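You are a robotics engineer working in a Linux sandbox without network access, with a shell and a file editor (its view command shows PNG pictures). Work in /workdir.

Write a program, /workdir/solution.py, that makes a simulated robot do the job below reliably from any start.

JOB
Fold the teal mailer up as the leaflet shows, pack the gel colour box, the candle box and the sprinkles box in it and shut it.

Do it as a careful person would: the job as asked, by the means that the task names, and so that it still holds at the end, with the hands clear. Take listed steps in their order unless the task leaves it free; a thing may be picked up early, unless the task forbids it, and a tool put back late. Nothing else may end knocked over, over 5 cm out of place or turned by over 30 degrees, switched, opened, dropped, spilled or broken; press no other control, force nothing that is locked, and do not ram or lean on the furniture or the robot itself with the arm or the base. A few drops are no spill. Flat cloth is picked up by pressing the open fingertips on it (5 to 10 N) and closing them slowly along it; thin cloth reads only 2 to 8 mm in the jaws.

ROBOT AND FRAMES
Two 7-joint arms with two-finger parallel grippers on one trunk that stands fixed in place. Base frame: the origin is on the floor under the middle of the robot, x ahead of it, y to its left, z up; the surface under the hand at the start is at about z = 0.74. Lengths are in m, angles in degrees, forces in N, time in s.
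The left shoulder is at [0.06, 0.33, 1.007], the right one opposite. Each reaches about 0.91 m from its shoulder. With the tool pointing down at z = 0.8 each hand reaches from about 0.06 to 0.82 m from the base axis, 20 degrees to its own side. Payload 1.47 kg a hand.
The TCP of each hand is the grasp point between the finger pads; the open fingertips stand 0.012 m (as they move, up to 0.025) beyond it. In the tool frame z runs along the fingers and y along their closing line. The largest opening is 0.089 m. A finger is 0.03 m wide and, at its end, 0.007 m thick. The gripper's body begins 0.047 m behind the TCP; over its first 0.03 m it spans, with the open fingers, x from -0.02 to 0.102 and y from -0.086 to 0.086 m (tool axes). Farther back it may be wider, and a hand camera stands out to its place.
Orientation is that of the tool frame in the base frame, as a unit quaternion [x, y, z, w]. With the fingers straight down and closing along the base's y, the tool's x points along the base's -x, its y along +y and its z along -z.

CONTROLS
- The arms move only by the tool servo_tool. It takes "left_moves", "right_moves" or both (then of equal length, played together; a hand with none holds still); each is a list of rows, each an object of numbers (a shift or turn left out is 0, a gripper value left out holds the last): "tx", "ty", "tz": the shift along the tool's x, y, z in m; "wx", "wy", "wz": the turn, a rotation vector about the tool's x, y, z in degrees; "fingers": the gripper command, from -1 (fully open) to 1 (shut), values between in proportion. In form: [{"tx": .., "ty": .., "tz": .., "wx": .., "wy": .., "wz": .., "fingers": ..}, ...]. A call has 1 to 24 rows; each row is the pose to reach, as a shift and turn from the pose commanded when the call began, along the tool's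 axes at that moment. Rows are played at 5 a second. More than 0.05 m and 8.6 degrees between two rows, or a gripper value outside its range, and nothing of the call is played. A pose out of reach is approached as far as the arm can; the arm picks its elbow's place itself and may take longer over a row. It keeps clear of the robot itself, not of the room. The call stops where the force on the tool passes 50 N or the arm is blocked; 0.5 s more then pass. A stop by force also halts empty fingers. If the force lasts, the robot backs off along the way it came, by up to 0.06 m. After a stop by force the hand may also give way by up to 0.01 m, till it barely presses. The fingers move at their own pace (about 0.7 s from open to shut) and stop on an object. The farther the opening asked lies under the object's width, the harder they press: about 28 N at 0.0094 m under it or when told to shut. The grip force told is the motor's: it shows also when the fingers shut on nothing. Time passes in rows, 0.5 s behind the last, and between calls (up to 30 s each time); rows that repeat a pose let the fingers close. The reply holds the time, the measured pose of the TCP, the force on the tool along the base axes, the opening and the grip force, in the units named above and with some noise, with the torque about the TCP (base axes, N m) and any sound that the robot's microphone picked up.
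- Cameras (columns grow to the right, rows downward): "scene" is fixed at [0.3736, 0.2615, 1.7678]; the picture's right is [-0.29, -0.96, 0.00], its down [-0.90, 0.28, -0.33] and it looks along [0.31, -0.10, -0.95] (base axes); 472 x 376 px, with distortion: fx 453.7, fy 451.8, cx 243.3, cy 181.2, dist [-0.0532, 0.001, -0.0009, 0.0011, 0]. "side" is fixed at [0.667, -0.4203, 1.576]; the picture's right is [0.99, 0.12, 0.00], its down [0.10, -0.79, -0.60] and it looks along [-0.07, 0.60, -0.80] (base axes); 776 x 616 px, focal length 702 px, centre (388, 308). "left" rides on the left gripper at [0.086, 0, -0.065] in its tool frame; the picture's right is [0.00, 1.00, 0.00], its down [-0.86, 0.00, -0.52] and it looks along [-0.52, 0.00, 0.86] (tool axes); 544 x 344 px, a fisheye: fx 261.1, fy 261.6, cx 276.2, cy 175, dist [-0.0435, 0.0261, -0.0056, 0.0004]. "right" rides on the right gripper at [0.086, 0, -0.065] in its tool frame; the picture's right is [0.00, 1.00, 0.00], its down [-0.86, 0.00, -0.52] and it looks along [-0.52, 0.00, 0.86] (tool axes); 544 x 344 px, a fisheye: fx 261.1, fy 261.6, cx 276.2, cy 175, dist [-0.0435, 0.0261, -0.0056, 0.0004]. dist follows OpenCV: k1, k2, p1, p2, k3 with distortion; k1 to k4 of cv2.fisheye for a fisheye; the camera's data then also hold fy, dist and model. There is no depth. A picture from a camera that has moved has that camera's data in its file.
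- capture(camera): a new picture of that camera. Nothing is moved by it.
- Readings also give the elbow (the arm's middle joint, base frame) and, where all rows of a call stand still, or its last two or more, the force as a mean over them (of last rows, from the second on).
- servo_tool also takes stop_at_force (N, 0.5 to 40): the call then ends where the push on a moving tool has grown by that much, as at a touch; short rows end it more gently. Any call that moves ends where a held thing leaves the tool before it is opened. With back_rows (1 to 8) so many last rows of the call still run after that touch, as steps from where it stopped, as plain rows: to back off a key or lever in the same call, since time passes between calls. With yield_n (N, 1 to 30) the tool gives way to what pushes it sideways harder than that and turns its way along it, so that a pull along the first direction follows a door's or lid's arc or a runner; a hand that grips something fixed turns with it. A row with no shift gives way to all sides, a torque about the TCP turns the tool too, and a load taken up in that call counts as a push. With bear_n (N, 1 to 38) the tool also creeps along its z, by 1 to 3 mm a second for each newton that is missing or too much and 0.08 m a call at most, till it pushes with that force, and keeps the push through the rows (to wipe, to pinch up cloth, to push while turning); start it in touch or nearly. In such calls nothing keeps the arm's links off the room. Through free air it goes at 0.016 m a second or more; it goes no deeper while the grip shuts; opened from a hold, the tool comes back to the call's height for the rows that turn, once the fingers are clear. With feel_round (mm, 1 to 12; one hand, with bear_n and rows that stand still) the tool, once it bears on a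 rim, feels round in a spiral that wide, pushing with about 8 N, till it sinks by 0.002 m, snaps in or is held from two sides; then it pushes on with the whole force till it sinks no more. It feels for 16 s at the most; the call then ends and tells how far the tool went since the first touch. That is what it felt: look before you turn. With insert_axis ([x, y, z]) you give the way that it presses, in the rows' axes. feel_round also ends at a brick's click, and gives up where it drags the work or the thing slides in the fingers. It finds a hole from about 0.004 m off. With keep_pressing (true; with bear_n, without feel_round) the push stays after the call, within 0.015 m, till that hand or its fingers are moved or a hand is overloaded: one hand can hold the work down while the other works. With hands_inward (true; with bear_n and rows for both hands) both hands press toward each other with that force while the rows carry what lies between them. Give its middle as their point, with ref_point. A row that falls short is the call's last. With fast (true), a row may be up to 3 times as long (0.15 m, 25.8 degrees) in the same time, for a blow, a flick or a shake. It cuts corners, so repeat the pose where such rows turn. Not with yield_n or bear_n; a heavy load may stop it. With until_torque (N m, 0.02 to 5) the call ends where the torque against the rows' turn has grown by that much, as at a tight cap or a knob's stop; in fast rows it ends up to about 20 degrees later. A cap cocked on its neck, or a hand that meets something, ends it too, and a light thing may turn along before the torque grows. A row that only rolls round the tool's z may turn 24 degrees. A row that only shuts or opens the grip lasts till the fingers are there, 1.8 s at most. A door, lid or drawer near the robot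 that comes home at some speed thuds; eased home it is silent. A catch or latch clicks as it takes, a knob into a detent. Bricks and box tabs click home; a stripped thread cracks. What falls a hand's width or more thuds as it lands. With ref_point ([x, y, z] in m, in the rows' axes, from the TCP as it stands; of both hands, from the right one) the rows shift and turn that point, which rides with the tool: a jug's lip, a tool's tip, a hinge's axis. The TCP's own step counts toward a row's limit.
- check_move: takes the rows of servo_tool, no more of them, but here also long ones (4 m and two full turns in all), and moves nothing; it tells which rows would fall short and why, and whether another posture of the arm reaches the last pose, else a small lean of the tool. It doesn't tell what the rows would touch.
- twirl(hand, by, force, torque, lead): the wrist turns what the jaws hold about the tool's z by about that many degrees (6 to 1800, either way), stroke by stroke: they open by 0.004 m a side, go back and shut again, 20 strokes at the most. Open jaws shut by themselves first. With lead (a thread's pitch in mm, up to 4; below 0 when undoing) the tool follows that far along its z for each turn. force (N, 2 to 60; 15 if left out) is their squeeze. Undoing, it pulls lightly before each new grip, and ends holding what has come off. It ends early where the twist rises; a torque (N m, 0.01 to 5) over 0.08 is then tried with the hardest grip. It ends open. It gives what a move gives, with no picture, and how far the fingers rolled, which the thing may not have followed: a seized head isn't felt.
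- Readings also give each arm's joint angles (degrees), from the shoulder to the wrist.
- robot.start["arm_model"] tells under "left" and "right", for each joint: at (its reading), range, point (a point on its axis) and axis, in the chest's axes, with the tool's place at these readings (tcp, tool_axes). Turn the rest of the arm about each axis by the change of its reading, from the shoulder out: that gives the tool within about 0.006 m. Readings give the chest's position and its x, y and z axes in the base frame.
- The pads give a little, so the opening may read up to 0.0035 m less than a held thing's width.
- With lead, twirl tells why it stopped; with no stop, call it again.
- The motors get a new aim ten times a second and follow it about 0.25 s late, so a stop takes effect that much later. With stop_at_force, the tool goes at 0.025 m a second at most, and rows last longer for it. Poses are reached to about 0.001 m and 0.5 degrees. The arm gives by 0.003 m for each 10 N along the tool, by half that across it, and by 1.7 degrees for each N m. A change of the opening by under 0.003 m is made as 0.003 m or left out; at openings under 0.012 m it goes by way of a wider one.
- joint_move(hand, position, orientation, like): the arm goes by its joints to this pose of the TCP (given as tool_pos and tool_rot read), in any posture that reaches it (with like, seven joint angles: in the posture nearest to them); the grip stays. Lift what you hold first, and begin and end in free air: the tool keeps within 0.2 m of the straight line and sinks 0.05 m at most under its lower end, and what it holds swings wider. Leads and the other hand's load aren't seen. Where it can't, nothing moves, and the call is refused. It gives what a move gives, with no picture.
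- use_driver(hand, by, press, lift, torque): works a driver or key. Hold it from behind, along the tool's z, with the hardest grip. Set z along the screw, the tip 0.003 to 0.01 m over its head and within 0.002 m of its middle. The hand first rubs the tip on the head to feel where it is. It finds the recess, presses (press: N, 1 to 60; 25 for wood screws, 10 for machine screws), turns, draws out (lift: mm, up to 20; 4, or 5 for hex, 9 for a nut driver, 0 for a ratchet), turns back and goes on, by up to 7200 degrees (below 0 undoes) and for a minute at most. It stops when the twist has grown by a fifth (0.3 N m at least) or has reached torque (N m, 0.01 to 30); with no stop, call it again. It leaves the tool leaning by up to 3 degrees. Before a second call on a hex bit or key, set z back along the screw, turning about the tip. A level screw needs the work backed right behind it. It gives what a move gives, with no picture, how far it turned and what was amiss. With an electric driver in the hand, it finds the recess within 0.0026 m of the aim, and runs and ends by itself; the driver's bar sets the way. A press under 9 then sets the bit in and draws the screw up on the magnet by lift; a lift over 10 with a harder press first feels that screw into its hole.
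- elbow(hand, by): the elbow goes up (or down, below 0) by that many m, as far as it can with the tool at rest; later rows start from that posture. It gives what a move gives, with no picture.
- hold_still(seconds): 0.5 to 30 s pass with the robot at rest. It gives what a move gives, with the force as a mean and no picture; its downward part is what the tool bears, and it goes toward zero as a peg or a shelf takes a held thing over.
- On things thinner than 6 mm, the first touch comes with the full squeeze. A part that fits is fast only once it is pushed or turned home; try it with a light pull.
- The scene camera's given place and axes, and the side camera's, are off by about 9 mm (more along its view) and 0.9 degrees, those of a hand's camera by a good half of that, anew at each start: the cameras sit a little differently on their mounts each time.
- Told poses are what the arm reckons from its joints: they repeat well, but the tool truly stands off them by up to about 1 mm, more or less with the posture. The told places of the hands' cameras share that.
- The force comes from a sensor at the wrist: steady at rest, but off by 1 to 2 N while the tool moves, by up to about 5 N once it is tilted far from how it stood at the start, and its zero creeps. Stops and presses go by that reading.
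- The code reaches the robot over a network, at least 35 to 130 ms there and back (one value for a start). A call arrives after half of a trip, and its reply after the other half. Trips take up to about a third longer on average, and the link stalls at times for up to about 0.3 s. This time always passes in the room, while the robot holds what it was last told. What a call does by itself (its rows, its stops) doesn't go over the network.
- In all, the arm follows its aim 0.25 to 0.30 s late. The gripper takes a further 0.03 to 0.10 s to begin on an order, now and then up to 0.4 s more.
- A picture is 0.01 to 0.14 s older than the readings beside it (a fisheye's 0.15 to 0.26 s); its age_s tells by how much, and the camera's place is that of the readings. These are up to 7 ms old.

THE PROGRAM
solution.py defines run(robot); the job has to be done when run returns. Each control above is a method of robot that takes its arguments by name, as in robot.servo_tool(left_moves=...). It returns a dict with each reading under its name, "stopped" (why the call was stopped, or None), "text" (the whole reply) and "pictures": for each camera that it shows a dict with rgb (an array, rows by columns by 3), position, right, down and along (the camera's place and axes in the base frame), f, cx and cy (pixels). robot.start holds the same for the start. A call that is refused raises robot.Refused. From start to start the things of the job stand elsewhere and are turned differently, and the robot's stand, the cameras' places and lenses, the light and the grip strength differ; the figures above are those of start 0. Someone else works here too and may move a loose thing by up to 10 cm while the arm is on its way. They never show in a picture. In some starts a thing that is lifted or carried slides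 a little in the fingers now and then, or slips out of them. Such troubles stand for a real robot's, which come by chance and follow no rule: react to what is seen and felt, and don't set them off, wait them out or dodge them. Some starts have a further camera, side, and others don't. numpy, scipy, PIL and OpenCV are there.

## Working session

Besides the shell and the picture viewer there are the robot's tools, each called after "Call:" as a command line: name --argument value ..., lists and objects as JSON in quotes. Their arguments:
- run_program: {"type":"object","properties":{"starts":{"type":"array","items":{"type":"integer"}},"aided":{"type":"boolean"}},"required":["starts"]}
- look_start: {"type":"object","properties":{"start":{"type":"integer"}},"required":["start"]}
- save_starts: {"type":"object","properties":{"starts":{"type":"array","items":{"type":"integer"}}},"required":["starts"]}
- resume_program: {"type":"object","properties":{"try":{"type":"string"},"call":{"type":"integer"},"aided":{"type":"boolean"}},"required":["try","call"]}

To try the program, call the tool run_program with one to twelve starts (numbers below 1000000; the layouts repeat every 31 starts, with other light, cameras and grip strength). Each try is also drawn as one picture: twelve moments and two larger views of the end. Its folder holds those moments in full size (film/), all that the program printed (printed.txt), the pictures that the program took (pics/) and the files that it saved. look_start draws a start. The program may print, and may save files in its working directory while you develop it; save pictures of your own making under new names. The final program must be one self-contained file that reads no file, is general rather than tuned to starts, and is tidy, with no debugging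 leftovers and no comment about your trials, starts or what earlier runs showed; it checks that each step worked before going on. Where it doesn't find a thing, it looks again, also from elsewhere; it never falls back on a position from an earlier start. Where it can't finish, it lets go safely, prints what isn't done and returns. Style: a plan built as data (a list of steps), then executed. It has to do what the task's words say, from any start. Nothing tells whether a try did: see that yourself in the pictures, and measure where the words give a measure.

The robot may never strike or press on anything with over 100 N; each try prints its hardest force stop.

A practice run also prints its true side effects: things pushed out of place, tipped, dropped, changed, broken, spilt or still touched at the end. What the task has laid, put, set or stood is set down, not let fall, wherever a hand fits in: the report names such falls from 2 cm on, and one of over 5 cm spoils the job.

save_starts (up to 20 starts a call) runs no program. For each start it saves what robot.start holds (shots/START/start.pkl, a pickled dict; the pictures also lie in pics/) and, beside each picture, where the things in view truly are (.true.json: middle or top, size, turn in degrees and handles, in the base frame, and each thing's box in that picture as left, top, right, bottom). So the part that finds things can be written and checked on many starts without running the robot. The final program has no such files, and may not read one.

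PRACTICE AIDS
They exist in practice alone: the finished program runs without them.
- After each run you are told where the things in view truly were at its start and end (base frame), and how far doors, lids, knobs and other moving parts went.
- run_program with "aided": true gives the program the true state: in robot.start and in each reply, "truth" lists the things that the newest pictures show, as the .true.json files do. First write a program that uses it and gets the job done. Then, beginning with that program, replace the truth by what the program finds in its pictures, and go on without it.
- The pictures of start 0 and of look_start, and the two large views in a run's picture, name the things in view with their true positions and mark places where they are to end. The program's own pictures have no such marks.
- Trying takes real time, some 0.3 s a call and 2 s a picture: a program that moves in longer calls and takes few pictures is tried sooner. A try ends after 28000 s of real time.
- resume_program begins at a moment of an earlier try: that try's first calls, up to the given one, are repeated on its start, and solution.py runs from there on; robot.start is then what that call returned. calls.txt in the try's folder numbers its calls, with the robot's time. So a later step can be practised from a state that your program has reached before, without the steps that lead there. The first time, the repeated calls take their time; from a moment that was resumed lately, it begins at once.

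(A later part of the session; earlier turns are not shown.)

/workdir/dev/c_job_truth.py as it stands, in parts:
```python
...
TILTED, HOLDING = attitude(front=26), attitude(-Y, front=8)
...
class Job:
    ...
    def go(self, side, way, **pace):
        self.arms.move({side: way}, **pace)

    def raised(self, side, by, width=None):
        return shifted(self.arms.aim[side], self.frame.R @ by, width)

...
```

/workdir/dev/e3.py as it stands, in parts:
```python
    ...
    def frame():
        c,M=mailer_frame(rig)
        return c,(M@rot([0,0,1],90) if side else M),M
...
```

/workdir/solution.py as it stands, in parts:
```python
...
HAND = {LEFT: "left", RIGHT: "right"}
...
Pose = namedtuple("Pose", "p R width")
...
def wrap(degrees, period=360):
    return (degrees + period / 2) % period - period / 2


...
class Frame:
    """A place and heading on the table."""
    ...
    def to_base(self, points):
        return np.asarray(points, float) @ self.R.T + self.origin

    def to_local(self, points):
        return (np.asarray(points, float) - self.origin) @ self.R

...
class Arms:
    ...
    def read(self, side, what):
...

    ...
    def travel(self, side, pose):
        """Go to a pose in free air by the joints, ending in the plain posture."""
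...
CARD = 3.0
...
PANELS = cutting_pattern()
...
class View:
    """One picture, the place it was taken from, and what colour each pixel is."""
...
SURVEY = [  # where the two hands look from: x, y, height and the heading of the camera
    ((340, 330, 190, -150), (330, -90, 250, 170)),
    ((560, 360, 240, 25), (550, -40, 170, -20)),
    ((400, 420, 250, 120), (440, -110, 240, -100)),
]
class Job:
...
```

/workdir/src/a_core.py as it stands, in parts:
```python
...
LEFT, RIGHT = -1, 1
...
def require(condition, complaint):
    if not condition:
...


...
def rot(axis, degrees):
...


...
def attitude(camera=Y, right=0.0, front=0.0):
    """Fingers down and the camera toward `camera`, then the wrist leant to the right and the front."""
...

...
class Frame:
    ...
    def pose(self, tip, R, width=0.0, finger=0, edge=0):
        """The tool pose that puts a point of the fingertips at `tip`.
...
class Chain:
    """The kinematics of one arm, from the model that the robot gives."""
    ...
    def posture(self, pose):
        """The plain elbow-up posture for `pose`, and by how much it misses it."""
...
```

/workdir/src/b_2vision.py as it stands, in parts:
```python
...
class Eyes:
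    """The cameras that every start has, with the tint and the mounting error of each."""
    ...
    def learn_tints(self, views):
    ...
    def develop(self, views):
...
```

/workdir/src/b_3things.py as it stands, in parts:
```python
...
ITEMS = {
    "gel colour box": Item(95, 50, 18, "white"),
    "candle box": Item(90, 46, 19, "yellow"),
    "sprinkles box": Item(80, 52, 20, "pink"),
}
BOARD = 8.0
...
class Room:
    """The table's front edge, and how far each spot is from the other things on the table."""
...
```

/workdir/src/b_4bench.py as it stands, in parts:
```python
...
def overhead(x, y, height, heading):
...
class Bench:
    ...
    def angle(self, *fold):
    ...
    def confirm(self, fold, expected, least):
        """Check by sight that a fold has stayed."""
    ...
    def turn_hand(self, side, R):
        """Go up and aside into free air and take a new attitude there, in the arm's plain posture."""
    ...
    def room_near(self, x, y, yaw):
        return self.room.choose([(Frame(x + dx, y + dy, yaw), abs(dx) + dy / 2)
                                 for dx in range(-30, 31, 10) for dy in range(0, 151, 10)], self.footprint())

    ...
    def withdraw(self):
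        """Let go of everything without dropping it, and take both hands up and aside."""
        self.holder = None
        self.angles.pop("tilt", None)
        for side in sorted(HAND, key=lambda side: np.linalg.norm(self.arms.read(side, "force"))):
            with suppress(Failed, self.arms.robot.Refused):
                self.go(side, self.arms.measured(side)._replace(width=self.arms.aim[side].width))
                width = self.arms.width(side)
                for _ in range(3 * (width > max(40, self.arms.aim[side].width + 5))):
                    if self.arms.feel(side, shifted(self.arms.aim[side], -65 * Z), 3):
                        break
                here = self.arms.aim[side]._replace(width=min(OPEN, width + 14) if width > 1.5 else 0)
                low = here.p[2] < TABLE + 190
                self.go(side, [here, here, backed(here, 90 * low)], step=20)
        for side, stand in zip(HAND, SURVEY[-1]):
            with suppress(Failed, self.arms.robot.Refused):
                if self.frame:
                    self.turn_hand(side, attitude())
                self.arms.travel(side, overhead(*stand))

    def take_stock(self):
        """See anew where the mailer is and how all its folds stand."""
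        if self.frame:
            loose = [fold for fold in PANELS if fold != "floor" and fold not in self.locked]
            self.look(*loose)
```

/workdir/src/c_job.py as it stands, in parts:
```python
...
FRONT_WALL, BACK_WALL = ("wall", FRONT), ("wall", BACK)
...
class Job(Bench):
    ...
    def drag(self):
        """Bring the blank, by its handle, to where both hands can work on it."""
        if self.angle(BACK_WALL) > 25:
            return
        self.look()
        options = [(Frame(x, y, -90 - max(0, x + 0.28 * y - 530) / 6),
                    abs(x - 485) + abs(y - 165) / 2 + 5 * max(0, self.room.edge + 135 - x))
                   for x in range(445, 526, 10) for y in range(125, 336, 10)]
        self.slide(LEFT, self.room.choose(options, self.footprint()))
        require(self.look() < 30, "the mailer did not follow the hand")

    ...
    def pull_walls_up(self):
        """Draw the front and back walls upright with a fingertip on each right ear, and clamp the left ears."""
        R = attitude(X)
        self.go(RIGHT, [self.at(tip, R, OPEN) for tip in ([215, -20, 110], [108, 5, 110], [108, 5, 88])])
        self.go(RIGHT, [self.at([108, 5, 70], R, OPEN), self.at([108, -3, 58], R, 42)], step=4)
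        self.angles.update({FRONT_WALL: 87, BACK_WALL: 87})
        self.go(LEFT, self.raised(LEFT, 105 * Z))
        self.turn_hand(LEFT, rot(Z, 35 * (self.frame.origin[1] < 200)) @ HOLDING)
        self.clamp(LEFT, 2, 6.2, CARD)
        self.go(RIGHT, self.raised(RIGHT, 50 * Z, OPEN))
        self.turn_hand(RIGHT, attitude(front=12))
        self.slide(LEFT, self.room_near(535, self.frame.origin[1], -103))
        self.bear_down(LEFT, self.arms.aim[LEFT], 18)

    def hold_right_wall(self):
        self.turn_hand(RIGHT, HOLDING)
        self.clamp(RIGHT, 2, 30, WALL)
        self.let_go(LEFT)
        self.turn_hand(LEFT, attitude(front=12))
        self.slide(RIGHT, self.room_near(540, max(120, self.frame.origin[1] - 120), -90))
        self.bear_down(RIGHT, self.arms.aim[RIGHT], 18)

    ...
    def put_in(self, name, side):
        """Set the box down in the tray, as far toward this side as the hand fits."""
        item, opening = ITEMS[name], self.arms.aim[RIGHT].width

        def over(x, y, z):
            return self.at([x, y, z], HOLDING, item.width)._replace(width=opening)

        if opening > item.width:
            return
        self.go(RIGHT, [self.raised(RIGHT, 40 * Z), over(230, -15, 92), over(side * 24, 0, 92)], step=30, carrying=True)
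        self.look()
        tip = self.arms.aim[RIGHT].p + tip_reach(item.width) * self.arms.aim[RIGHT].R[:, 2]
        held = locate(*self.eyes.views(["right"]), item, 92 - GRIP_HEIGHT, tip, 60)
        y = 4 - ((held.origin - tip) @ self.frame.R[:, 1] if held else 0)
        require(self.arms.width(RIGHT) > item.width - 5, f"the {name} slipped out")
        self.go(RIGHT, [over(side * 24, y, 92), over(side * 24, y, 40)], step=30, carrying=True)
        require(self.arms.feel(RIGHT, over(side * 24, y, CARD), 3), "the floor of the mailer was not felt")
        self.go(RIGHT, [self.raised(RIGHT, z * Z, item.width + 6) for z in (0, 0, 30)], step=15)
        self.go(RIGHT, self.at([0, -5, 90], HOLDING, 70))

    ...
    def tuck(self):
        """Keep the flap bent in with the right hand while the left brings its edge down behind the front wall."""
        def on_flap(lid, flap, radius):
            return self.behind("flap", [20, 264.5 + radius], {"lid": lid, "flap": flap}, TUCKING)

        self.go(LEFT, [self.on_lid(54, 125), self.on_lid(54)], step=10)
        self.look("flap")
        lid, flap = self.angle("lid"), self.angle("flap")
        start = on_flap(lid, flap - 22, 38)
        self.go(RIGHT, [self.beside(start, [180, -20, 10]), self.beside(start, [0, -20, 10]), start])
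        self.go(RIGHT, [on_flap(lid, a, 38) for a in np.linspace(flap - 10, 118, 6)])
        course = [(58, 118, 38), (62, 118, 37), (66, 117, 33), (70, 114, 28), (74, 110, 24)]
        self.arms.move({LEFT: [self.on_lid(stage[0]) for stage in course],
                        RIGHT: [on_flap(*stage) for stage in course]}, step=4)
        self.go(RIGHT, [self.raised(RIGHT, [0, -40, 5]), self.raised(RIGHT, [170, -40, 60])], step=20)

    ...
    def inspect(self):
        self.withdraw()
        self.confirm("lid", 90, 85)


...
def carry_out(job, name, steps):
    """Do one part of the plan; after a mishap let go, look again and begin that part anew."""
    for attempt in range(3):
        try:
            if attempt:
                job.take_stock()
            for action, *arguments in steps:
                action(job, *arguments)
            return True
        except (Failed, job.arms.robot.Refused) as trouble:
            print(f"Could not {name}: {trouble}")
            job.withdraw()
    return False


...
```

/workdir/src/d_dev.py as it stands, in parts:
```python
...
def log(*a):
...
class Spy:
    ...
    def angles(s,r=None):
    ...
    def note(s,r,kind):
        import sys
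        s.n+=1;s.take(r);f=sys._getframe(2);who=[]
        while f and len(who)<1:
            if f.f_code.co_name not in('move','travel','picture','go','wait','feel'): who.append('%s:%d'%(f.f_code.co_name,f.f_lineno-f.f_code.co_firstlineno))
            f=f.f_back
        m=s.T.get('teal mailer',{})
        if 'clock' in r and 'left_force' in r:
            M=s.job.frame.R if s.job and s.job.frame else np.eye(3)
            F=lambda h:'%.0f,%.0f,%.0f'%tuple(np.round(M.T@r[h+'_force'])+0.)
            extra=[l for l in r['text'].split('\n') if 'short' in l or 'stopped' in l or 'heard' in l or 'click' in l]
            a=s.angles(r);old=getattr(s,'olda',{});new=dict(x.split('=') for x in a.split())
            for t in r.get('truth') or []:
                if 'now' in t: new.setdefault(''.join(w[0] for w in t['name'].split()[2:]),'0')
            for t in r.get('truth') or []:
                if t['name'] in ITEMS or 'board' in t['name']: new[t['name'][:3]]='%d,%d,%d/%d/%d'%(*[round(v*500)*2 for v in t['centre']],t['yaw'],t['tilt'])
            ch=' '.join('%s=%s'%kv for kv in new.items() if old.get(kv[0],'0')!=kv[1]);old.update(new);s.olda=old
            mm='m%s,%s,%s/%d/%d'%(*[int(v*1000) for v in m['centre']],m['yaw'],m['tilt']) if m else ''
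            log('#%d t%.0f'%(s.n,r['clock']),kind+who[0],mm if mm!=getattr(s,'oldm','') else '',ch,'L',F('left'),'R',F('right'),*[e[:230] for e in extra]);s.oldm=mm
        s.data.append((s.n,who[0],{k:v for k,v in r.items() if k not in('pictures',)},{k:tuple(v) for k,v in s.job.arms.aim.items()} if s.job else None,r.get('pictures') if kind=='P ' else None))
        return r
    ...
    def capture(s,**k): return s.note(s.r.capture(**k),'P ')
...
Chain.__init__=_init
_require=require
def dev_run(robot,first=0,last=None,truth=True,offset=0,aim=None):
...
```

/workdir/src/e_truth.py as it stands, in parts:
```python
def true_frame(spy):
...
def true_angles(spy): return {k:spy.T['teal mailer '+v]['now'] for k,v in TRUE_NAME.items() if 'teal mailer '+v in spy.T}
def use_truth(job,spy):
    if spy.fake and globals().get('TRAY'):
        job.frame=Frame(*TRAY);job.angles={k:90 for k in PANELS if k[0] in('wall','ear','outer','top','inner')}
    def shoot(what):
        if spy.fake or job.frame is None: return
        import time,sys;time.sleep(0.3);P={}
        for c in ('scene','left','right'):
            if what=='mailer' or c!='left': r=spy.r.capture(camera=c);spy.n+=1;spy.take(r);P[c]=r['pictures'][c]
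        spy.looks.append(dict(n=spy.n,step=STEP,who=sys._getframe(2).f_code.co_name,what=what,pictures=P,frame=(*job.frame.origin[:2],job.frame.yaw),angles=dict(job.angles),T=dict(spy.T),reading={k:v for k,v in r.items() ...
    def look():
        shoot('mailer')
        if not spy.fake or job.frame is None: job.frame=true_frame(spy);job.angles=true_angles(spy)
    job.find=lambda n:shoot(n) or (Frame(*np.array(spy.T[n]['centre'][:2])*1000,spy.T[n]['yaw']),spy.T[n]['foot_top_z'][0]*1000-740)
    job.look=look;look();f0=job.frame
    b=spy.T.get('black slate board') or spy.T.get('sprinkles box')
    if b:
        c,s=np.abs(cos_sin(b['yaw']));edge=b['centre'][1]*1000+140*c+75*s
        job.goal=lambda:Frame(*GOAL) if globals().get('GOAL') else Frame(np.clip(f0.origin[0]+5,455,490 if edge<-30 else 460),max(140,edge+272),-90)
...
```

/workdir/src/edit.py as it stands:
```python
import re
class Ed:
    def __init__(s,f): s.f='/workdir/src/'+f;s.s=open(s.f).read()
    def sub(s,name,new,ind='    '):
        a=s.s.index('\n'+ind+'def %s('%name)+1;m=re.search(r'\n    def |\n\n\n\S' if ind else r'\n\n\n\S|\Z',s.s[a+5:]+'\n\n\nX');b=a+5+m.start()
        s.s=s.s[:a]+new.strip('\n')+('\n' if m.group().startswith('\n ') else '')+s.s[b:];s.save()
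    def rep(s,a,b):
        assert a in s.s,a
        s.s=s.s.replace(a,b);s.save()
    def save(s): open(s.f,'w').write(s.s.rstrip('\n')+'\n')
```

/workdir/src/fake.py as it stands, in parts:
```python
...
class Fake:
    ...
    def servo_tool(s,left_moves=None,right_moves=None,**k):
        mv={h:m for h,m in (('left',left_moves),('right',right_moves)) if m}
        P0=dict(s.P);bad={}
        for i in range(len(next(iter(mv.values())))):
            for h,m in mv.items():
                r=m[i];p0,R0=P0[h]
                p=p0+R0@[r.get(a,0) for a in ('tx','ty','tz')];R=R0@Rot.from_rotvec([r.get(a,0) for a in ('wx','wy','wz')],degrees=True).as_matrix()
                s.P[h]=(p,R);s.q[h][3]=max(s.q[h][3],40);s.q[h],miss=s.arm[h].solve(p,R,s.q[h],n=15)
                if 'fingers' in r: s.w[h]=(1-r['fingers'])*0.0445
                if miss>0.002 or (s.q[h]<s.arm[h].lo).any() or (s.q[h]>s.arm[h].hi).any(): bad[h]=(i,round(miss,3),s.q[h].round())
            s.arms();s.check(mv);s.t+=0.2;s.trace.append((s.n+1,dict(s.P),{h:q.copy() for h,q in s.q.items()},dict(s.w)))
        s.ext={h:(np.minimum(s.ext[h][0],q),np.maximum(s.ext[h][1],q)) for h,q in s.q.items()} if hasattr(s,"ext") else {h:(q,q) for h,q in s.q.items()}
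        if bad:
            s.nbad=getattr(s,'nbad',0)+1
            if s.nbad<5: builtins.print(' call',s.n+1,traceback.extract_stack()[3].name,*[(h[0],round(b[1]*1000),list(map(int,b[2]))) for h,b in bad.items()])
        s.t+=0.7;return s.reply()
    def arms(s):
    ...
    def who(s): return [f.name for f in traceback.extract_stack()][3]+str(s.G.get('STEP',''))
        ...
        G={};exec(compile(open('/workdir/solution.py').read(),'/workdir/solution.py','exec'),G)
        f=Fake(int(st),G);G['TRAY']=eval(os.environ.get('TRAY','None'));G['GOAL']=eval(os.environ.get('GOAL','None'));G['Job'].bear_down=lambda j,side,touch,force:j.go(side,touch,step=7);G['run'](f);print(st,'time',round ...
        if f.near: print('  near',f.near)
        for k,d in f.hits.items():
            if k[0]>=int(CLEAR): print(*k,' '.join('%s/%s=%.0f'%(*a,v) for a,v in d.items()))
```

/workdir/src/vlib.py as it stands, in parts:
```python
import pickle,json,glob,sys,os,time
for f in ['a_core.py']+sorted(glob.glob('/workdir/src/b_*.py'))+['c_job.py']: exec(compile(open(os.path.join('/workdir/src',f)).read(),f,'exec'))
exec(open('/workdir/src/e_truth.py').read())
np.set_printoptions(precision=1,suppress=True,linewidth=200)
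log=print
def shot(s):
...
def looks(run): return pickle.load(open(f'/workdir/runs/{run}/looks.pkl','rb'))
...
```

```bash
cd /workdir/src; cp d_dev.py ../dev/d_dev_old.py; cp e_truth.py ../dev/e_truth_old.py
sed -i '/locate.least=least/d' b_3things.py
python3 - <<'E'
s=open('d_dev.py').read()
a=s.index('_require=require')
s=s[:a]+'''
def state_of(job):
    return dict(frame=job.frame and (*job.frame.origin[:2],job.frame.yaw),angles=dict(job.angles),locked=set(job.locked),holder=job.holder,mounts=dict(job.eyes.mounts),tints=dict(job.eyes.tints),
        aim={k:tuple(v) for k,v in job.arms.aim.items()},zero=dict(job.arms.zero),extra={k:v for k,v in vars(job).items() if isinstance(v,(int,float,bool,str))})
def nm(n): return n if isinstance(n,str) else n[0][:2]+''.join({-1:'-',1:'+'}[v] for v in n[1:])
class Stop(BaseException): pass
_run=run
def dev_run(robot,first=0,last=None,offset=0,state=None,sub=0,maxfail=4):
    global require,print,STEP,PLAN,locate,track
    import sys,time as _t,base64,zlib
    spy=Spy(robot);spy.n=offset;states=[];fails=[0]
    def print(*a):
        log('PRINT',*a)
        if a[0].startswith('Could'):
            fails[0]+=1
            if fails[0]>=maxfail: raise Stop
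    if spy.fake: require=lambda c,m:None
    init=Job.__init__
    def job_init(job,r):
        init(job,r);spy.job=job
        if state:
            S,room=pickle.loads(zlib.decompress(base64.b64decode(state)))
            job.frame=Frame(*S['frame']);job.angles,job.locked,job.holder=S['angles'],S['locked'],S['holder'];job.eyes.mounts,job.eyes.tints=S['mounts'],S['tints']
            job.arms.aim={k:Pose(*v) for k,v in S['aim'].items()};job.arms.zero=S['zero'];vars(job).update(S['extra'])
            job.room=Room.__new__(Room);vars(job.room).update(room)
        if spy.fake: fake_setup(job,spy)
    Job.__init__=job_init
    look=Job.look;_track=track;shares=[]
    def track(*a):
        r=_track(*a);shares.append(r[0]);return r
    def logged_look(job,*changed):
        S=state_of(job);t0=_t.process_time();shares.clear();f=sys._getframe(1)
        while f.f_code.co_name in('confirm','approach','pin','clamp'): f=f.f_back
        try: return look(job,*changed)
        finally:
            spy.looks.append(dict(S,n=spy.n,who=f.f_code.co_name,changed=changed,T=dict(spy.T),after=state_of(job)))
            txt='look #%d %s ag %s %.1fs'%(spy.n,f.f_code.co_name,'/'.join('%.2f'%x for x in shares),_t.process_time()-t0)
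            if 'teal mailer' in spy.T:
                tf,ta=true_frame(spy),true_angles(spy)
                log(txt,'err %.1f,%.1f,%.1f'%(*tf.to_local(job.frame.origin)[:2],wrap(job.frame.yaw-tf.yaw)),*['%s=%.0f(%.0f)'%(nm(k),job.angles.get(k,0),v) for k,v in ta.items() if k in changed or abs(job.angles.get(k,0)-v)>6 and k not in job.locked])
            else: log(txt,'at %.0f,%.0f,%.0f'%(*job.frame.origin[:2],job.frame.yaw),*['%s=%.0f'%(nm(k),v) for k,v in job.angles.items() if k in changed or abs(S['angles'].get(k,0)-v)>5])
    if not spy.fake:
        Job.look=logged_look
        _locate=locate
        def locate(view,item,foot,*a):
            r=_locate(view,item,foot,*a);name=[k for k,v in ITEMS.items() if v==item][0];t=spy.T.get(name)
            log('look #%d'%spy.n,view.name,name[:3],'foot',foot,r and '%.0f,%.0f,%.0f'%(*r.origin[:2],r.yaw),'err %.1f,%.1f,%.1f'%(*(r.origin[:2]-np.array(t['centre'][:2])*1000),wrap(r.yaw-t['yaw'],180)) if t and r else '')
            return r
    def wrapped(i,j,action):
        def f(job,*a):
            global STEP
            STEP=i;states.append(dict(state_of(job),n=spy.n,stage=i,sub=j,who=action.__name__))
            log('== %d.%d'%(i,j),action.__name__,*a,'#%d'%spy.n,'t%.0f'%job.arms.reading['clock'],'|',spy.angles() if j==0 and not spy.fake else '');action(job,*a)
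        return f
    PLAN=[(name,[(wrapped(i,j,a),*r) for j,(a,*r) in enumerate(steps)]) for i,(name,steps) in enumerate(PLAN)][first:last]
    if sub:
        def skipping(a,once=[]):
            def f(job,*r):
                if a in once: a(job,*r)
                once.append(a)
            return f
        PLAN[0][1][:sub]=[(skipping(a),*r) for a,*r in PLAN[0][1][:sub]]
    try: _run(spy)
    except Stop: log('PRINT stopped by the harness')
    except Exception:
        import traceback;log('PRINT',traceback.format_exc())
        if spy.fake: raise
    if not spy.fake:
        spy.capture(camera='scene');log('== end',spy.angles());pickle.dump(spy.data,open('data.pkl','wb'));pickle.dump(spy.looks,open('looks.pkl','wb'))
        pickle.dump((states,spy.job.room and vars(spy.job.room)),open('states.pkl','wb'))
'''
s=s.replace(",r.get('pictures') if kind=='P ' else None))","))")
open('d_dev.py','w').write(s)
s=open('e_truth.py').read()
s=s[:s.index('def use_truth')]+'''def fake_setup(job,spy):
    global locate,footing
    views=[View(n,spy.start['pictures'][n]) for n in Eyes.CAMERAS];job.eyes.learn_tints(views);job.eyes.develop(views)
    f0=true_frame(spy);room=Room(views*2,f0)
    def survey(job):
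        for stands in SURVEY:
            for side,stand in zip(HAND,stands): job.arms.travel(side,overhead(*stand))
    job.frame=f0;job.room=room;room.crowding=lambda *a:0
    if globals().get('GOAL'):
        choose=room.choose
        room.choose=lambda o,f:Frame(*GOAL) if STEP==1 else choose(o,f)
    if globals().get('TRAY'):
        job.frame=Frame(*TRAY);job.angles={k:90 for k in PANELS if k[0] in('wall','ear','outer','top','inner')}
    if PLAN[0][0].startswith('find'): PLAN[0][1][0]=(survey,)
    job.look=lambda *a:0;job.eyes.views=lambda c=('x',):[None]*len(c)
    def locate(view,item,foot,near,distance):
        t=[spy.T[k] for k,v in ITEMS.items() if v==item][0]
        if foot==CARD: return Frame(*job.frame.to_base([{'white':-24,'yellow':24,'pink':0}[item.colour],4,0])[:2],job.frame.yaw+90)
        return Frame(*np.array(t['centre'][:2])*1000,t['yaw']) if foot==BOARD else None
    footing=lambda *a:BOARD
    job.press_harder=lambda *a:None
'''
open('e_truth.py','w').write(s)
E
cat > rs <<'E'
#!/usr/bin/env python3
# usage: rs rundir stage.sub[:occurrence] last [extra dev_run args]; prints the call to resume from
import sys,pickle,os,base64,zlib,numpy as np
run,at,last=sys.argv[1:4];extra=sys.argv[4:];at,_,occ=at.partition(':');i,j=map(int,at.split('.'))
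states,room=pickle.load(open(f'/workdir/runs/{run}/states.pkl','rb'))
S=[s for s in states if (s['stage'],s['sub'])==(i,j)][int(occ or 0)]
room={k:np.int16(v) if isinstance(v,np.ndarray) and v.size>1000 else v for k,v in room.items()}
os.system(f'/workdir/src/mk "{i},{last},sub={j},offset={S["n"]},state=STATE,{",".join(extra)}"')
open('/workdir/solution.py','a').write('STATE=%r\n'%base64.b64encode(zlib.compress(pickle.dumps((S,room)))))
print('resume from call',S['n'])
E
cat > sm <<'E'
#!/bin/bash
# usage: sm N [lines]: stage heads and prints of the last N runs
for d in $(/workdir/src/last $1); do echo $d; grep -B${3:-1} -E '^PRINT|^== end' <(grep -v -E '^#|^look' $d/log.txt) | grep -v '^--' | tail -${2:-12} | cut -c1-230; done; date
E
cat > lg <<'E'
#!/bin/bash
# usage: lg dir from to
awk -v a=$2 -v b=$3 '/^#/{n=substr($1,2)+0} n>=a&&n<=b' /workdir/runs/$1/log.txt | sed 's/  */ /g' | cut -c1-${4:-170}
E
sed -i 's/def who(s): return .*/def who(s): return [f.name for f in traceback.extract_stack()][6]+str(s.G.get("STEP",""))/; s/traceback.extract_stack()\[3\].name/s.who()/' fake.py
sed -i 's/^log=print/log=print;nm=None/' vlib.py
./mk ""; time python3 fake.py 0; tail -5 /tmp/fk/log.txt
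```

```text
 call 103 pull_walls_up5 ('l', 0, [-6, 21, 12, 129, -9, 22, -180])
 call 104 pull_walls_up5 ('l', 0, [-6, 21, 12, 129, -9, 22, -180])
 call 123 hold_right_wall6 ('l', 0, [-9, 8, 16, 130, -3, 34, -185])
 call 124 hold_right_wall6 ('l', 0, [-20, 13, 7, 102, -2, 66, -205])
0 time 571 calls 248 ('l', [-43, -24, -120, 96, -9, -7, -205], [117, 37, 41, 163, 94, 94, 105]) ('r', [-26, -56, -36, 61, -44, -74, -159], [70, 72, 56, 181, 160, 71, 127])
  near {'roll_side5': 135, 'press_top5': 132}
#245 t564 J withdraw:18   L 0,0,0 R 0,0,0
#246 t567 turn_hand:4   L 0,0,0 R 0,0,0
#247 t568 J turn_hand:5   L 0,0,0 R 0,0,0
#248 t571 J withdraw:18   L 0,0,0 R 0,0,0
PRINT The mailer is folded, packed and shut.
real	0m3.640s
user	0m3.672s
sys	0m0.131s
```

```bash
cd /workdir/src; cat >> e_truth.py <<'E'
    slide=job.slide
    def logged(side,goal):
        job.goals=getattr(job,'goals','')+' %d,%d,%d'%(*goal.origin[:2],goal.yaw);slide(side,goal)
    job.slide=logged
E
python3 - <<'E'
s=open('/workdir/src/fake.py').read()
s=s.replace("""print(st,'time',round(f.t),'calls',f.n,*[(h[0],list(map(int,a)),list(map(int,b))) for h,(a,b) in f.ext.items()])""","""print(st,'t',round(f.t),G['SPY'].job.goals if hasattr(G['SPY'].job,'goals') else '',*[(h[0],list(map(int,a)),list(map(int,b))) for h,(a,b) in f.ext.items() if os.environ.get('EXT')],{k:v for k,v in f.near.items() if v<125} or '')""").replace("        if f.near: print('  near',f.near)\n","")
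s=s.replace("if s.nbad<5:","if s.who()!=getattr(s,'lastbad',''): s.lastbad=s.who();")
open('/workdir/src/fake.py','w').write(s)
s=open('/workdir/src/d_dev.py').read()
s=s.replace("global require,print,STEP,PLAN,locate,track","global require,print,STEP,PLAN,locate,track,SPY").replace("spy=Spy(robot);","SPY=spy=Spy(robot);")
open('/workdir/src/d_dev.py','w').write(s)
E
./mk ""; (python3 fake.py $(seq 0 15) > /tmp/f1.txt & python3 fake.py $(seq 16 30) > /tmp/f2.txt; wait); cat /tmp/f1.txt /tmp/f2.txt | cut -c1-150
```

```text
 call 103 pull_walls_up5 ('l', 0, [-6, 21, 12, 129, -9, 22, -180])
 call 123 hold_right_wall6 ('l', 0, [-9, 8, 16, 130, -3, 34, -185])
 call 242 inspect13 ('r', 0, [14, -56, 2, 182, 90, 41, -37])
0 t 571  485,165,-90 535,165,-103 540,120,-90 480,130,-90 
 call 102 pull_walls_up5 ('l', 0, [-5, 21, 12, 129, -8, 22, -180])
 call 122 hold_right_wall6 ('l', 0, [-9, 8, 16, 130, -2, 34, -185])
 call 238 inspect13 ('r', 0, [14, -56, 2, 182, 91, 41, -37])
1 t 561  495,165,-91 535,165,-103 540,120,-90 480,130,-90 
 call 102 pull_walls_up5 ('l', 0, [-6, 21, 12, 129, -9, 22, -180])
 call 122 hold_right_wall6 ('l', 0, [-9, 8, 16, 130, -3, 34, -184])
 call 167 put_in9 ('r', 0, [18, 0, 7, 141, 0, 31, 181])
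 call 173 push_aside9 ('r', 0, [39, 29, 14, 93, -16, 54, 240])
 call 178 pick10 ('r', 0, [20, -7, 7, 129, 1, 58, 236])
 call 184 put_in10 ('r', 0, [40, 32, 12, 93, -16, 51, 239])
 call 189 seen_in_tray10 ('r', 0, [40, 29, 12, 93, -15, 54, 239])
 call 192 pinch_lid11 ('r', 0, [30, 1, 12, 123, -7, 50, 226])
 call 197 fold_flap11 ('r', 0, [21, -6, 2, 124, 0, 62, 203])
 call 239 inspect13 ('r', 0, [14, -56, 2, 182, 91, 41, -37])
2 t 565  485,165,-90 535,165,-103 540,120,-90 480,130,-90 
 call 103 pull_walls_up5 ('l', 0, [-6, 21, 12, 129, -9, 22, -180])
 call 123 hold_right_wall6 ('l', 0, [-9, 8, 16, 130, -2, 34, -185])
 call 242 inspect13 ('r', 0, [14, -56, 2, 182, 91, 41, -37])
3 t 579  485,165,-90 535,165,-103 540,120,-90 480,130,-90 
 call 103 pull_walls_up5 ('l', 0, [-6, 21, 12, 129, -9, 22, -180])
 call 123 hold_right_wall6 ('l', 0, [-9, 8, 16, 130, -3, 34, -184])
 call 241 inspect13 ('r', 0, [14, -57, 2, 182, 90, 41, -37])
4 t 569  485,165,-90 535,165,-103 540,120,-90 480,130,-90 
 call 103 pull_walls_up5 ('l', 0, [-6, 21, 12, 129, -9, 22, -180])
 call 123 hold_right_wall6 ('l', 0, [-9, 8, 16, 130, -3, 34, -185])
 call 240 inspect13 ('r', 0, [14, -56, 2, 182, 90, 41, -37])
5 t 566  485,165,-90 535,165,-103 540,120,-90 480,130,-90 
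 call 103 pull_walls_up5 ('l', 0, [-6, 21, 12, 129, -9, 22, -180])
 call 123 hold_right_wall6 ('l', 0, [-9, 8, 16, 130, -2, 34, -185])
 call 241 inspect13 ('r', 0, [14, -56, 2, 182, 90, 41, -37])
6 t 567  485,165,-90 535,165,-103 540,120,-90 480,130,-90 
 call 103 pull_walls_up5 ('l', 0, [-6, 21, 12, 129, -9, 22, -180])
 call 123 hold_right_wall6 ('l', 0, [-9, 8, 16, 130, -3, 34, -184])
 call 240 inspect13 ('r', 0, [14, -56, 2, 182, 90, 41, -37])
7 t 566  485,165,-90 535,165,-103 540,120,-90 480,130,-90 
 call 102 pull_walls_up5 ('l', 0, [-6, 21, 12, 129, -9, 22, -180])
 call 122 hold_right_wall6 ('l', 0, [-9, 8, 16, 130, -3, 34, -184])
 call 241 inspect13 ('r', 0, [14, -56, 2, 182, 90, 41, -37])
8 t 569  485,165,-90 535,165,-103 540,120,-90 480,130,-90 
 call 103 pull_walls_up5 ('l', 0, [-5, 21, 12, 129, -8, 22, -180])
 call 123 hold_right_wall6 ('l', 0, [-9, 8, 16, 130, -2, 34, -185])
 call 241 inspect13 ('r', 0, [14, -56, 2, 182, 90, 41, -37])
9 t 569  495,165,-91 535,165,-103 540,120,-90 480,130,-90 
 call 102 pull_walls_up5 ('l', 0, [-6, 21, 12, 129, -9, 22, -180])
 call 122 hold_right_wall6 ('l', 0, [-9, 8, 16, 130, -3, 34, -184])
 call 240 inspect13 ('r', 0, [14, -56, 2, 182, 90, 41, -37])
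10 t 571  485,165,-90 535,165,-103 540,120,-90 480,130,-90 
 call 103 pull_walls_up5 ('l', 0, [-6, 21, 12, 129, -9, 22, -180])
 call 123 hold_right_wall6 ('l', 0, [-9, 8, 16, 130, -2, 34, -185])
 call 240 inspect13 ('r', 0, [14, -57, 2, 182, 90, 41, -37])
11 t 567  485,165,-90 535,165,-103 540,120,-90 480,130,-90 
 call 102 pull_walls_up5 ('l', 0, [-6, 21, 12, 129, -9, 22, -180])
 call 122 hold_right_wall6 ('l', 0, [-9, 8, 16, 130, -2, 34, -185])
 call 238 inspect13 ('r', 0, [14, -57, 2, 182, 90, 41, -37])
12 t 564  485,165,-90 535,165,-103 540,120,-90 480,130,-90 
 call 103 pull_walls_up5 ('l', 0, [-5, 21, 12, 129, -8, 22, -180])
 call 123 hold_right_wall6 ('l', 0, [-9, 8, 16, 130, -2, 34, -185])
 call 239 inspect13 ('r', 0, [14, -56, 2, 182, 90, 41, -37])
13 t 562  495,165,-91 535,165,-103 540,120,-90 480,130,-90 
 call 102 pull_walls_up5 ('l', 0, [-6, 21, 12, 129, -9, 22, -180])
 call 122 hold_right_wall6 ('l', 0, [-9, 8, 16, 130, -2, 34, -185])
 call 239 inspect13 ('r', 0, [14, -56, 2, 182, 91, 41, -38])
14 t 567  485,165,-90 535,165,-103 540,120,-90 480,130,-90 
 call 103 pull_walls_up5 ('l', 0, [-6, 21, 12, 129, -9, 22, -180])
 call 123 hold_right_wall6 ('l', 0, [-9, 8, 16, 130, -3, 34, -184])
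 call 242 inspect13 ('r', 0, [14, -56, 2, 182, 90, 41, -37])
15 t 571  485,165,-90 535,165,-103 540,120,-90 480,130,-90 
 call 103 pull_walls_up5 ('l', 0, [-5, 21, 12, 129, -8, 22, -180])
 call 123 hold_right_wall6 ('l', 0, [-9, 8, 16, 130, -2, 34, -185])
 call 239 inspect13 ('r', 0, [14, -56, 2, 182, 90, 41, -37])
16 t 563  495,165,-91 535,165,-103 540,120,-90 480,130,-90 
 call 103 pull_walls_up5 ('l', 0, [-6, 21, 12, 129, -9, 22, -180])
 call 123 hold_right_wall6 ('l', 0, [-9, 8, 16, 130, -3, 34, -185])
 call 242 inspect13 ('r', 0, [14, -56, 2, 182, 91, 41, -37])
17 t 574  485,165,-90 535,165,-103 540,120,-90 480,130,-90 
 call 103 pull_walls_up5 ('l', 0, [-6, 21, 12, 129, -9, 22, -180])
 call 123 hold_right_wall6 ('l', 0, [-9, 8, 16, 130, -2, 34, -185])
 call 241 inspect13 ('r', 0, [14, -56, 2, 182, 90, 41, -37])
18 t 570  485,165,-90 535,165,-103 540,120,-90 480,130,-90 
 call 103 pull_walls_up5 ('l', 0, [-6, 21, 12, 129, -9, 22, -180])
 call 123 hold_right_wall6 ('l', 0, [-9, 8, 16, 130, -3, 34, -184])
 call 242 inspect13 ('r', 0, [14, -56, 2, 182, 90, 41, -37])
19 t 574  485,165,-90 535,165,-103 540,120,-90 480,130,-90 {'take_handle1': 109}
 call 103 pull_walls_up5 ('l', 0, [-6, 21, 12, 129, -9, 22, -180])
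 call 123 hold_right_wall6 ('l', 0, [-9, 8, 16, 130, -2, 34, -185])
 call 239 inspect13 ('r', 0, [14, -56, 2, 182, 91, 41, -37])
20 t 560  485,165,-90 535,165,-103 540,120,-90 480,130,-90 
 call 102 pull_walls_up5 ('l', 0, [-6, 21, 12, 129, -9, 22, -180])
 call 122 hold_right_wall6 ('l', 0, [-9, 8, 16, 130, -2, 34, -185])
 call 241 inspect13 ('r', 0, [14, -57, 2, 182, 90, 41, -37])
21 t 573  485,165,-90 535,165,-103 540,120,-90 480,130,-90 
 call 103 pull_walls_up5 ('l', 0, [-6, 21, 12, 129, -9, 22, -180])
 call 123 hold_right_wall6 ('l', 0, [-9, 8, 16, 130, -3, 34, -185])
 call 241 inspect13 ('r', 0, [14, -56, 2, 182, 90, 41, -37])
22 t 569  485,165,-90 535,165,-103 540,120,-90 480,130,-90 
 call 103 pull_walls_up5 ('l', 0, [-6, 21, 12, 129, -9, 22, -180])
 call 123 hold_right_wall6 ('l', 0, [-9, 8, 16, 130, -3, 34, -184])
 call 242 inspect13 ('r', 0, [14, -56, 2, 182, 91, 41, -37])
23 t 571  485,165,-90 535,165,-103 540,120,-90 480,130,-90 
 call 103 pull_walls_up5 ('l', 0, [-5, 21, 12, 129, -8, 22, -180])
 call 123 hold_right_wall6 ('l', 0, [-9, 8, 16, 130, -2, 34, -185])
 call 242 inspect13 ('r', 0, [14, -56, 2, 182, 91, 41, -37])
24 t 571  495,165,-91 535,165,-103 540,120,-90 480,130,-90 
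 call 102 pull_walls_up5 ('l', 0, [-6, 21, 12, 129, -9, 22, -180])
 call 122 hold_right_wall6 ('l', 0, [-9, 8, 16, 130, -2, 34, -184])
 call 241 inspect13 ('r', 0, [14, -56, 2, 182, 90, 41, -37])
25 t 568  485,165,-90 535,165,-103 540,120,-90 480,130,-90 
 call 103 pull_walls_up5 ('l', 0, [-6, 21, 12, 129, -9, 22, -180])
 call 123 hold_right_wall6 ('l', 0, [-9, 8, 16, 130, -3, 34, -184])
 call 242 inspect13 ('r', 0, [14, -56, 2, 182, 90, 41, -37])
26 t 571  485,165,-90 535,165,-103 540,120,-90 480,130,-90 
 call 102 pull_walls_up5 ('l', 0, [-6, 21, 12, 129, -9, 22, -180])
 call 122 hold_right_wall6 ('l', 0, [-9, 8, 16, 130, -2, 34, -185])
 call 241 inspect13 ('r', 0, [14, -56, 2, 182, 90, 41, -37])
27 t 573  485,165,-90 535,165,-103 540,120,-90 480,130,-90 
 call 103 pull_walls_up5 ('l', 0, [-6, 21, 12, 129, -9, 22, -180])
 call 123 hold_right_wall6 ('l', 0, [-9, 8, 16, 130, -3, 34, -185])
 call 242 inspect13 ('r', 0, [14, -56, 2, 182, 90, 41, -37])
28 t 575  485,165,-90 535,165,-103 540,120,-90 480,130,-90 
 call 103 pull_walls_up5 ('l', 0, [-6, 21, 12, 129, -9, 22, -180])
 call 123 hold_right_wall6 ('l', 0, [-9, 8, 16, 130, -3, 34, -185])
 call 241 inspect13 ('r', 0, [14, -56, 2, 182, 90, 41, -37])
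29 t 568  485,165,-90 535,165,-103 540,120,-90 480,130,-90 
 call 103 pull_walls_up5 ('l', 0, [-6, 21, 12, 129, -9, 22, -180])
 call 123 hold_right_wall6 ('l', 0, [-9, 8, 16, 130, -3, 34, -184])
 call 239 inspect13 ('r', 0, [14, -56, 2, 182, 91, 41, -38])
30 t 562  485,165,-90 535,165,-103 540,120,-90 480,130,-90 
```

```bash
cd /workdir/src; cat > /tmp/j7.py <<'E'
exec(open('/workdir/src/vlib.py').read())
st,T=shot(0);c=Chain(st,'left')
for g in [(485,140,-90),(535,140,-103),(485,165,-90),(535,165,-103),(535,165,-110),(485,205,-93),(535,205,-103),(485,245,-94),(535,245,-103),(495,305,-98),(535,305,-103),(445,225,-90)]:
    q,m=c.posture(Frame(*g).pose([-105,2,6.2],HOLDING));print(g,np.int32(q))
for r in ('045_start14','046_start3','046_start11','046_start19'):
    D=pickle.load(open(f'/workdir/runs/{r}/data.pkl','rb'))
    for d in D:
        if d[1].startswith(('clamp','roll_side:2','roll_side:3')) and 'left_joint angles' in d[2] and d[2]['left_tool_pos'][2]<.8: print(r,d[0],d[1],np.int32(d[2]['left_joint angles']),d[2]['left_tool_pos'])
E
python3 /tmp/j7.py
```

```text
(485, 140, -90) [  11   11    0  143   -5   16 -163]
(535, 140, -103) [  9  21   0 128   1  22 175]
(485, 165, -90) [   8   11    0  144   -3   16 -168]
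(535, 165, -103) [  7  20   0 129   2  22 171]
(535, 165, -110) [  7  22   0 126   4  23 163]
(485, 205, -93) [  2  11   0 144   0  16 179]
(535, 205, -103) [  2  20   0 129   3  22 165]
(485, 245, -94) [ -2  11   0 143   3  16 170]
(535, 245, -103) [ -2  20   0 129   5  22 159]
(495, 305, -98) [-10  14   0 138   7  19 154]
(535, 305, -103) [ -9  21   0 127   7  23 150]
(445, 225, -90) [  0   4   0 153   0  13 179]
046_start3 156 clamp:6 [   0    4    7  154   -8   13 -164] [0.437, 0.2789, 0.7697]
046_start3 185 clamp:2 [ -22   23   26  128  -22   22 -171] [0.5577, 0.277, 0.7685]
046_start3 189 clamp:6 [ -22   23   26  128  -22   22 -171] [0.5577, 0.2771, 0.7685]
046_start11 158 clamp:6 [-10   9   5 147  -1  15 176] [0.4714, 0.3622, 0.7698]
046_start11 189 clamp:2 [-11  20   7 130   0  21 162] [0.5566, 0.359, 0.7689]
046_start11 193 clamp:6 [-11  20   7 130   0  21 162] [0.5566, 0.359, 0.7689]
046_start19 156 clamp:6 [   3    9    5  146   -7   15 -164] [0.4724, 0.2591, 0.7701]
```

```bash
cd /workdir/src; cat > /tmp/p.py <<'E'
from edit import *
e=Ed('c_job.py')
e.rep("abs(x - 485) + abs(y - 165) / 2 + 5 * max(0, self.room.edge + 135 - x))","abs(x - 485) + abs(y - 235) / 2 + 5 * max(0, self.room.edge + 135 - x))")
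e.rep("for y in range(125, 336, 10)]","for y in range(125, 336, 10) if not 170 < y < 220]")
e.rep("self.go(RIGHT, [self.raised(RIGHT, 40 * Z), over(230, -15, 92), over(side * 24, 0, 92)], step=30, carrying=True)","self.go(RIGHT, [self.raised(RIGHT, 40 * Z), over(230, -15, 92, -40), over(side * 24, 0, 92)], step=30, carrying=True)")
e.rep("""        def over(x, y, z):
            return self.at([x, y, z], HOLDING, item.width)""","""        def over(x, y, z, turn=0):
            return self.at([x, y, z], rot(Z, turn) @ HOLDING, item.width)""")
e.rep("self.raised(RIGHT, [170, -40, 60])]","self.raised(RIGHT, [120, -40, 160])]")
e.rep("max(120, self.frame.origin[1] - 120)","max(120, self.frame.origin[1] - 140)")
e=Ed('e_truth.py')
e.rep(";room.crowding=lambda *a:0","")
E
PYTHONPATH=. python3 /tmp/p.py; ./mk ""; for g in 485,235,-93 495,305,-98 445,225,-90 485,155,-90 505,235,-97; do GOAL=$g python3 fake.py 2; done | cut -c1-150
```

```text
 call 97 pull_walls_up5 ('l', 0, [-16, 12, 13, 144, -6, 16, 180])
2 t 563  485,235,-93 535,235,-103 540,120,-90 480,130,-90 
 call 108 raise_side5 ('r', 7, [63, 69, -10, 30, -2, 77, 73])
 call 110 roll_side5 ('r', 21, [71, 80, -28, 25, 2, 70, 79])
 call 113 press_top5 ('r', 17, [74, 75, -26, 25, 0, 76, 80])
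 call 117 hold_right_wall6 ('r', 8, [70, 59, -24, 33, 2, 83, 72])
2 t 565  495,305,-98 505,425,-103 510,285,-90 480,130,-90 {'press_top5': 119}
 call 97 pull_walls_up5 ('l', 0, [-21, 5, 20, 154, -7, 13, 185])
 call 122 hold_right_wall6 ('l', 0, [-21, 20, 19, 132, -12, 22, 175])
2 t 564  445,225,-90 525,225,-103 540,120,-90 480,130,-90 
 call 102 pull_walls_up5 ('l', 0, [-5, 22, 12, 129, -9, 22, -178])
 call 122 hold_right_wall6 ('l', 0, [-8, 9, 16, 130, -3, 34, -183])
2 t 566  485,155,-90 535,155,-103 540,120,-90 480,130,-90 
 call 102 pull_walls_up5 ('l', 0, [-10, 17, 10, 136, -5, 19, 175])
2 t 564  505,235,-97 535,235,-103 540,120,-90 480,130,-90 
```

```bash
cd /workdir/src; cat > /tmp/p.py <<'E'
from edit import *
e=Ed('c_job.py')
e.rep("""        self.turn_hand(LEFT, rot(Z, 35 * (self.frame.origin[1] < 200)) @ HOLDING)""","""        other_way_round = self.frame.origin[1] < 200  # this hold is near the ends of the wrist's roll
        self.turn_hand(LEFT, rot(Z, 35 * other_way_round) @ HOLDING)""")
e.rep("self.room_near(535, self.frame.origin[1], -103)","self.room_near(535, 130 if other_way_round else 210, -103)")
e.rep("max(120, self.frame.origin[1] - 140)","120")
e.rep("abs(y - 235) / 2","abs(y - 245) / 2")
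e=Ed('b_4bench.py')
e.rep("""[(Frame(x + dx, y + dy, yaw), abs(dx) + dy / 2)
                                 for dx in range(-30, 31, 10) for dy in range(0, 151, 10)]""","""[(Frame(x + dx, y + dy, yaw), abs(dx) + abs(dy) / 2)
                                 for dx in range(-50, 31, 10) for dy in range(-30, 311 - y, 10)]""")
E
PYTHONPATH=. python3 /tmp/p.py; ./mk ""; (python3 fake.py $(seq 0 15) > /tmp/f1.txt & python3 fake.py $(seq 16 30) > /tmp/f2.txt; wait); cat /tmp/f1.txt /tmp/f2.txt | grep -v -E "pull_walls_up5 \('l', 0|hold_right_wall6 \('l', 0" | cut -c1-150
```

```text
0 t 565  485,315,-97 535,310,-103 540,150,-90 480,150,-90 
1 t 560  495,265,-96 535,260,-103 540,120,-90 480,130,-90 
2 t 564  485,245,-93 535,210,-103 540,120,-90 480,130,-90 
3 t 574  485,245,-93 535,210,-103 540,120,-90 480,130,-90 
4 t 562  455,245,-90 535,210,-103 540,120,-90 480,130,-90 
5 t 559  445,245,-90 535,210,-103 540,120,-90 480,130,-90 
6 t 559  485,235,-93 535,200,-103 540,120,-90 480,130,-90 
7 t 559  445,235,-90 535,250,-103 540,120,-90 480,130,-90 
8 t 563  485,245,-93 535,210,-103 540,120,-90 480,130,-90 
9 t 562  495,285,-97 535,280,-103 540,120,-90 480,130,-90 
 call 117 hold_right_wall6 ('r', 12, [38, 66, 67, 38, 96, -93, -97])
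10 t 564  485,245,-93 535,190,-103 540,120,-90 480,130,-90 
11 t 564  485,245,-93 535,240,-103 540,120,-90 480,130,-90 
12 t 559  485,245,-93 535,210,-103 540,120,-90 480,130,-90 
13 t 559  495,245,-95 535,210,-103 540,120,-90 480,130,-90 
14 t 564  485,245,-93 525,210,-103 540,120,-90 480,130,-90 
15 t 563  485,245,-93 535,210,-103 540,120,-90 480,130,-90 
16 t 558  495,245,-95 535,210,-103 540,120,-90 480,130,-90 
17 t 570  485,155,-90 535,130,-103 540,120,-90 480,130,-90 
18 t 563  465,245,-90 535,210,-103 540,120,-90 480,130,-90 
19 t 565  485,245,-93 535,210,-103 540,120,-90 480,130,-90 {'take_handle1': 109}
20 t 559  455,275,-90 535,260,-103 540,120,-90 480,130,-90 
21 t 565  465,255,-91 535,210,-103 540,120,-90 480,130,-90 
 call 118 hold_right_wall6 ('r', 14, [42, 68, 66, 30, 95, -94, -101])
22 t 562  445,255,-90 535,190,-103 540,120,-90 480,130,-90 
23 t 564  455,245,-90 485,180,-103 540,120,-90 480,130,-90 
24 t 563  495,245,-95 535,210,-103 540,120,-90 480,130,-90 
25 t 561  465,245,-90 535,200,-103 540,120,-90 480,130,-90 
26 t 563  465,245,-90 535,210,-103 540,120,-90 480,130,-90 
27 t 567  445,275,-90 535,210,-103 540,120,-90 480,130,-90 
28 t 569  485,245,-93 535,210,-103 540,120,-90 480,130,-90 
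29 t 561  485,245,-93 535,210,-103 540,120,-90 480,130,-90 
30 t 559  485,245,-93 535,210,-103 540,120,-90 480,130,-90 
```

```bash
cd /workdir/src; SWING=1 python3 fake.py 10 | grep -E "hold_right|pull_walls|call" | cut -c1-200;  SWING=1 python3 fake.py 2 | grep -E "hold_right|pull_walls|call|survey|inspect" | cut -c1-200; sed -n '/^#11[3-8]/p' /tmp/fk/log.txt
```

```text
 swing pull_walls_up5 left [0 0 0] [0 0 0] [-35   0  10 116   0  62  60] [-27  -4   0 123   5  53 145]
 call 97 pull_walls_up5 ('l', 0, [-16, 12, 12, 144, -5, 17, 177])
 swing pull_walls_up5 right [  0  -2 -10] [0 0 0] [ 93   5 -58 116   5  61 126] [ 39  -2   0 125 -10  49  50]
 call 117 hold_right_wall6 ('r', 12, [38, 66, 67, 38, 96, -93, -97])
 swing hold_right_wall6 right [  0   0 -14] [165 235  80] [-10  56  86  84 123 -90 -93] [  34   -5    0  125   -7   55 -128]
 swing hold_right_wall6 left [ 0 -2 -1] [1 0 0] [-24  13  10 100  -2  66 153] [-17   6   0 112   7  50 -35]
 swing pull_walls_up5 left [0 0 0] [0 0 0] [-35   0  10 116   0  62  60] [-27  -4   0 123   5  53 145]
 call 97 pull_walls_up5 ('l', 0, [-16, 12, 12, 144, -5, 17, 176])
 swing pull_walls_up5 right [  0  -2 -10] [0 0 0] [ 93   5 -58 116   5  61 126] [ 39  -2   0 125 -10  49  50]
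 swing hold_right_wall6 right [ -9 -15 -65] [0 0 0] [118  22 -92 116  24  67  28] [  36   -3    0  122   -7   55 -126]
 swing hold_right_wall6 left [ 0 -2 -1] [1 0 0] [-26  15  10  98  -2  66 151] [-19   7   0 111   8  51 -37]
 swing inspect13 left [0 0 0] [0 0 0] [-15 -11   2 129   0  61 -13] [-12 -10   0 129   0  61 -12]
 swing inspect13 left [0 0 0] [0 0 1] [-12 -10   0 129   0  61 -12] [-14 -24   0 134   0  69 105]
 swing inspect13 right [0 0 0] [0 0 1] [ -1  -7  23 124   3  62  42] [ 23  -6   0 124   0  61  23]
 swing inspect13 right [0 0 0] [1 0 0] [ 23  -6   0 124   0  61  23] [ 30  -6   0 120   0  66 130]
#113 t280 let_go:2   L 0,0,0 R 0,0,0
#114 t281 press_top:4   L 0,0,0 R 0,0,0
#115 t282 <lambda>:0   L 0,0,0 R 0,0,0
#116 t283 press_top:7   L 0,0,0 R 0,0,0
#117 t285 turn_hand:4   L 0,0,0 R 0,0,0
#118 t289 J turn_hand:5   L 0,0,0 R 0,0,0
```

```bash
cd /workdir/src; cat > /tmp/p.py <<'E'
from edit import *
e=Ed('b_4bench.py')
e.rep("""        for side, stand in zip(HAND, SURVEY[-1]):
            with suppress(Failed, self.arms.robot.Refused):
                if self.frame:
                    self.turn_hand(side, attitude())
                self.arms.travel(side, overhead(*stand))
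""","""        for side in HAND if self.frame else ():
            with suppress(Failed, self.arms.robot.Refused):
                self.turn_hand(side, attitude())
""")
e.sub('take_stock','''
    def take_stock(self):
        """See anew, from both sides, where the mailer is and how all its folds stand."""
        for side in HAND:
            self.turn_hand(side, attitude(side * X))
        self.look(*(fold for fold in PANELS if fold != "floor" and fold not in self.locked))
        for side in HAND:
            self.turn_hand(side, attitude())
''')
e=Ed('c_job.py')
e.rep("            if attempt:\n","            if attempt and job.frame:\n")
e.rep("""        self.withdraw()
        self.confirm("lid", 90, 85)""","""        self.take_stock()
        require(self.angle(BACK_WALL) + self.angle("lid") > 174, "the lid has not stayed shut")""")
E
PYTHONPATH=. python3 /tmp/p.py; ./mk ""; python3 fake.py 2 19 | cut -c1-150
```

```text
 call 97 pull_walls_up5 ('l', 0, [-16, 12, 12, 144, -5, 17, 176])
2 t 563  485,245,-93 535,210,-103 540,120,-90 480,130,-90 
 call 98 pull_walls_up5 ('l', 0, [-16, 12, 12, 144, -5, 17, 177])
19 t 565  485,245,-93 535,210,-103 540,120,-90 480,130,-90 {'take_handle1': 109}
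```

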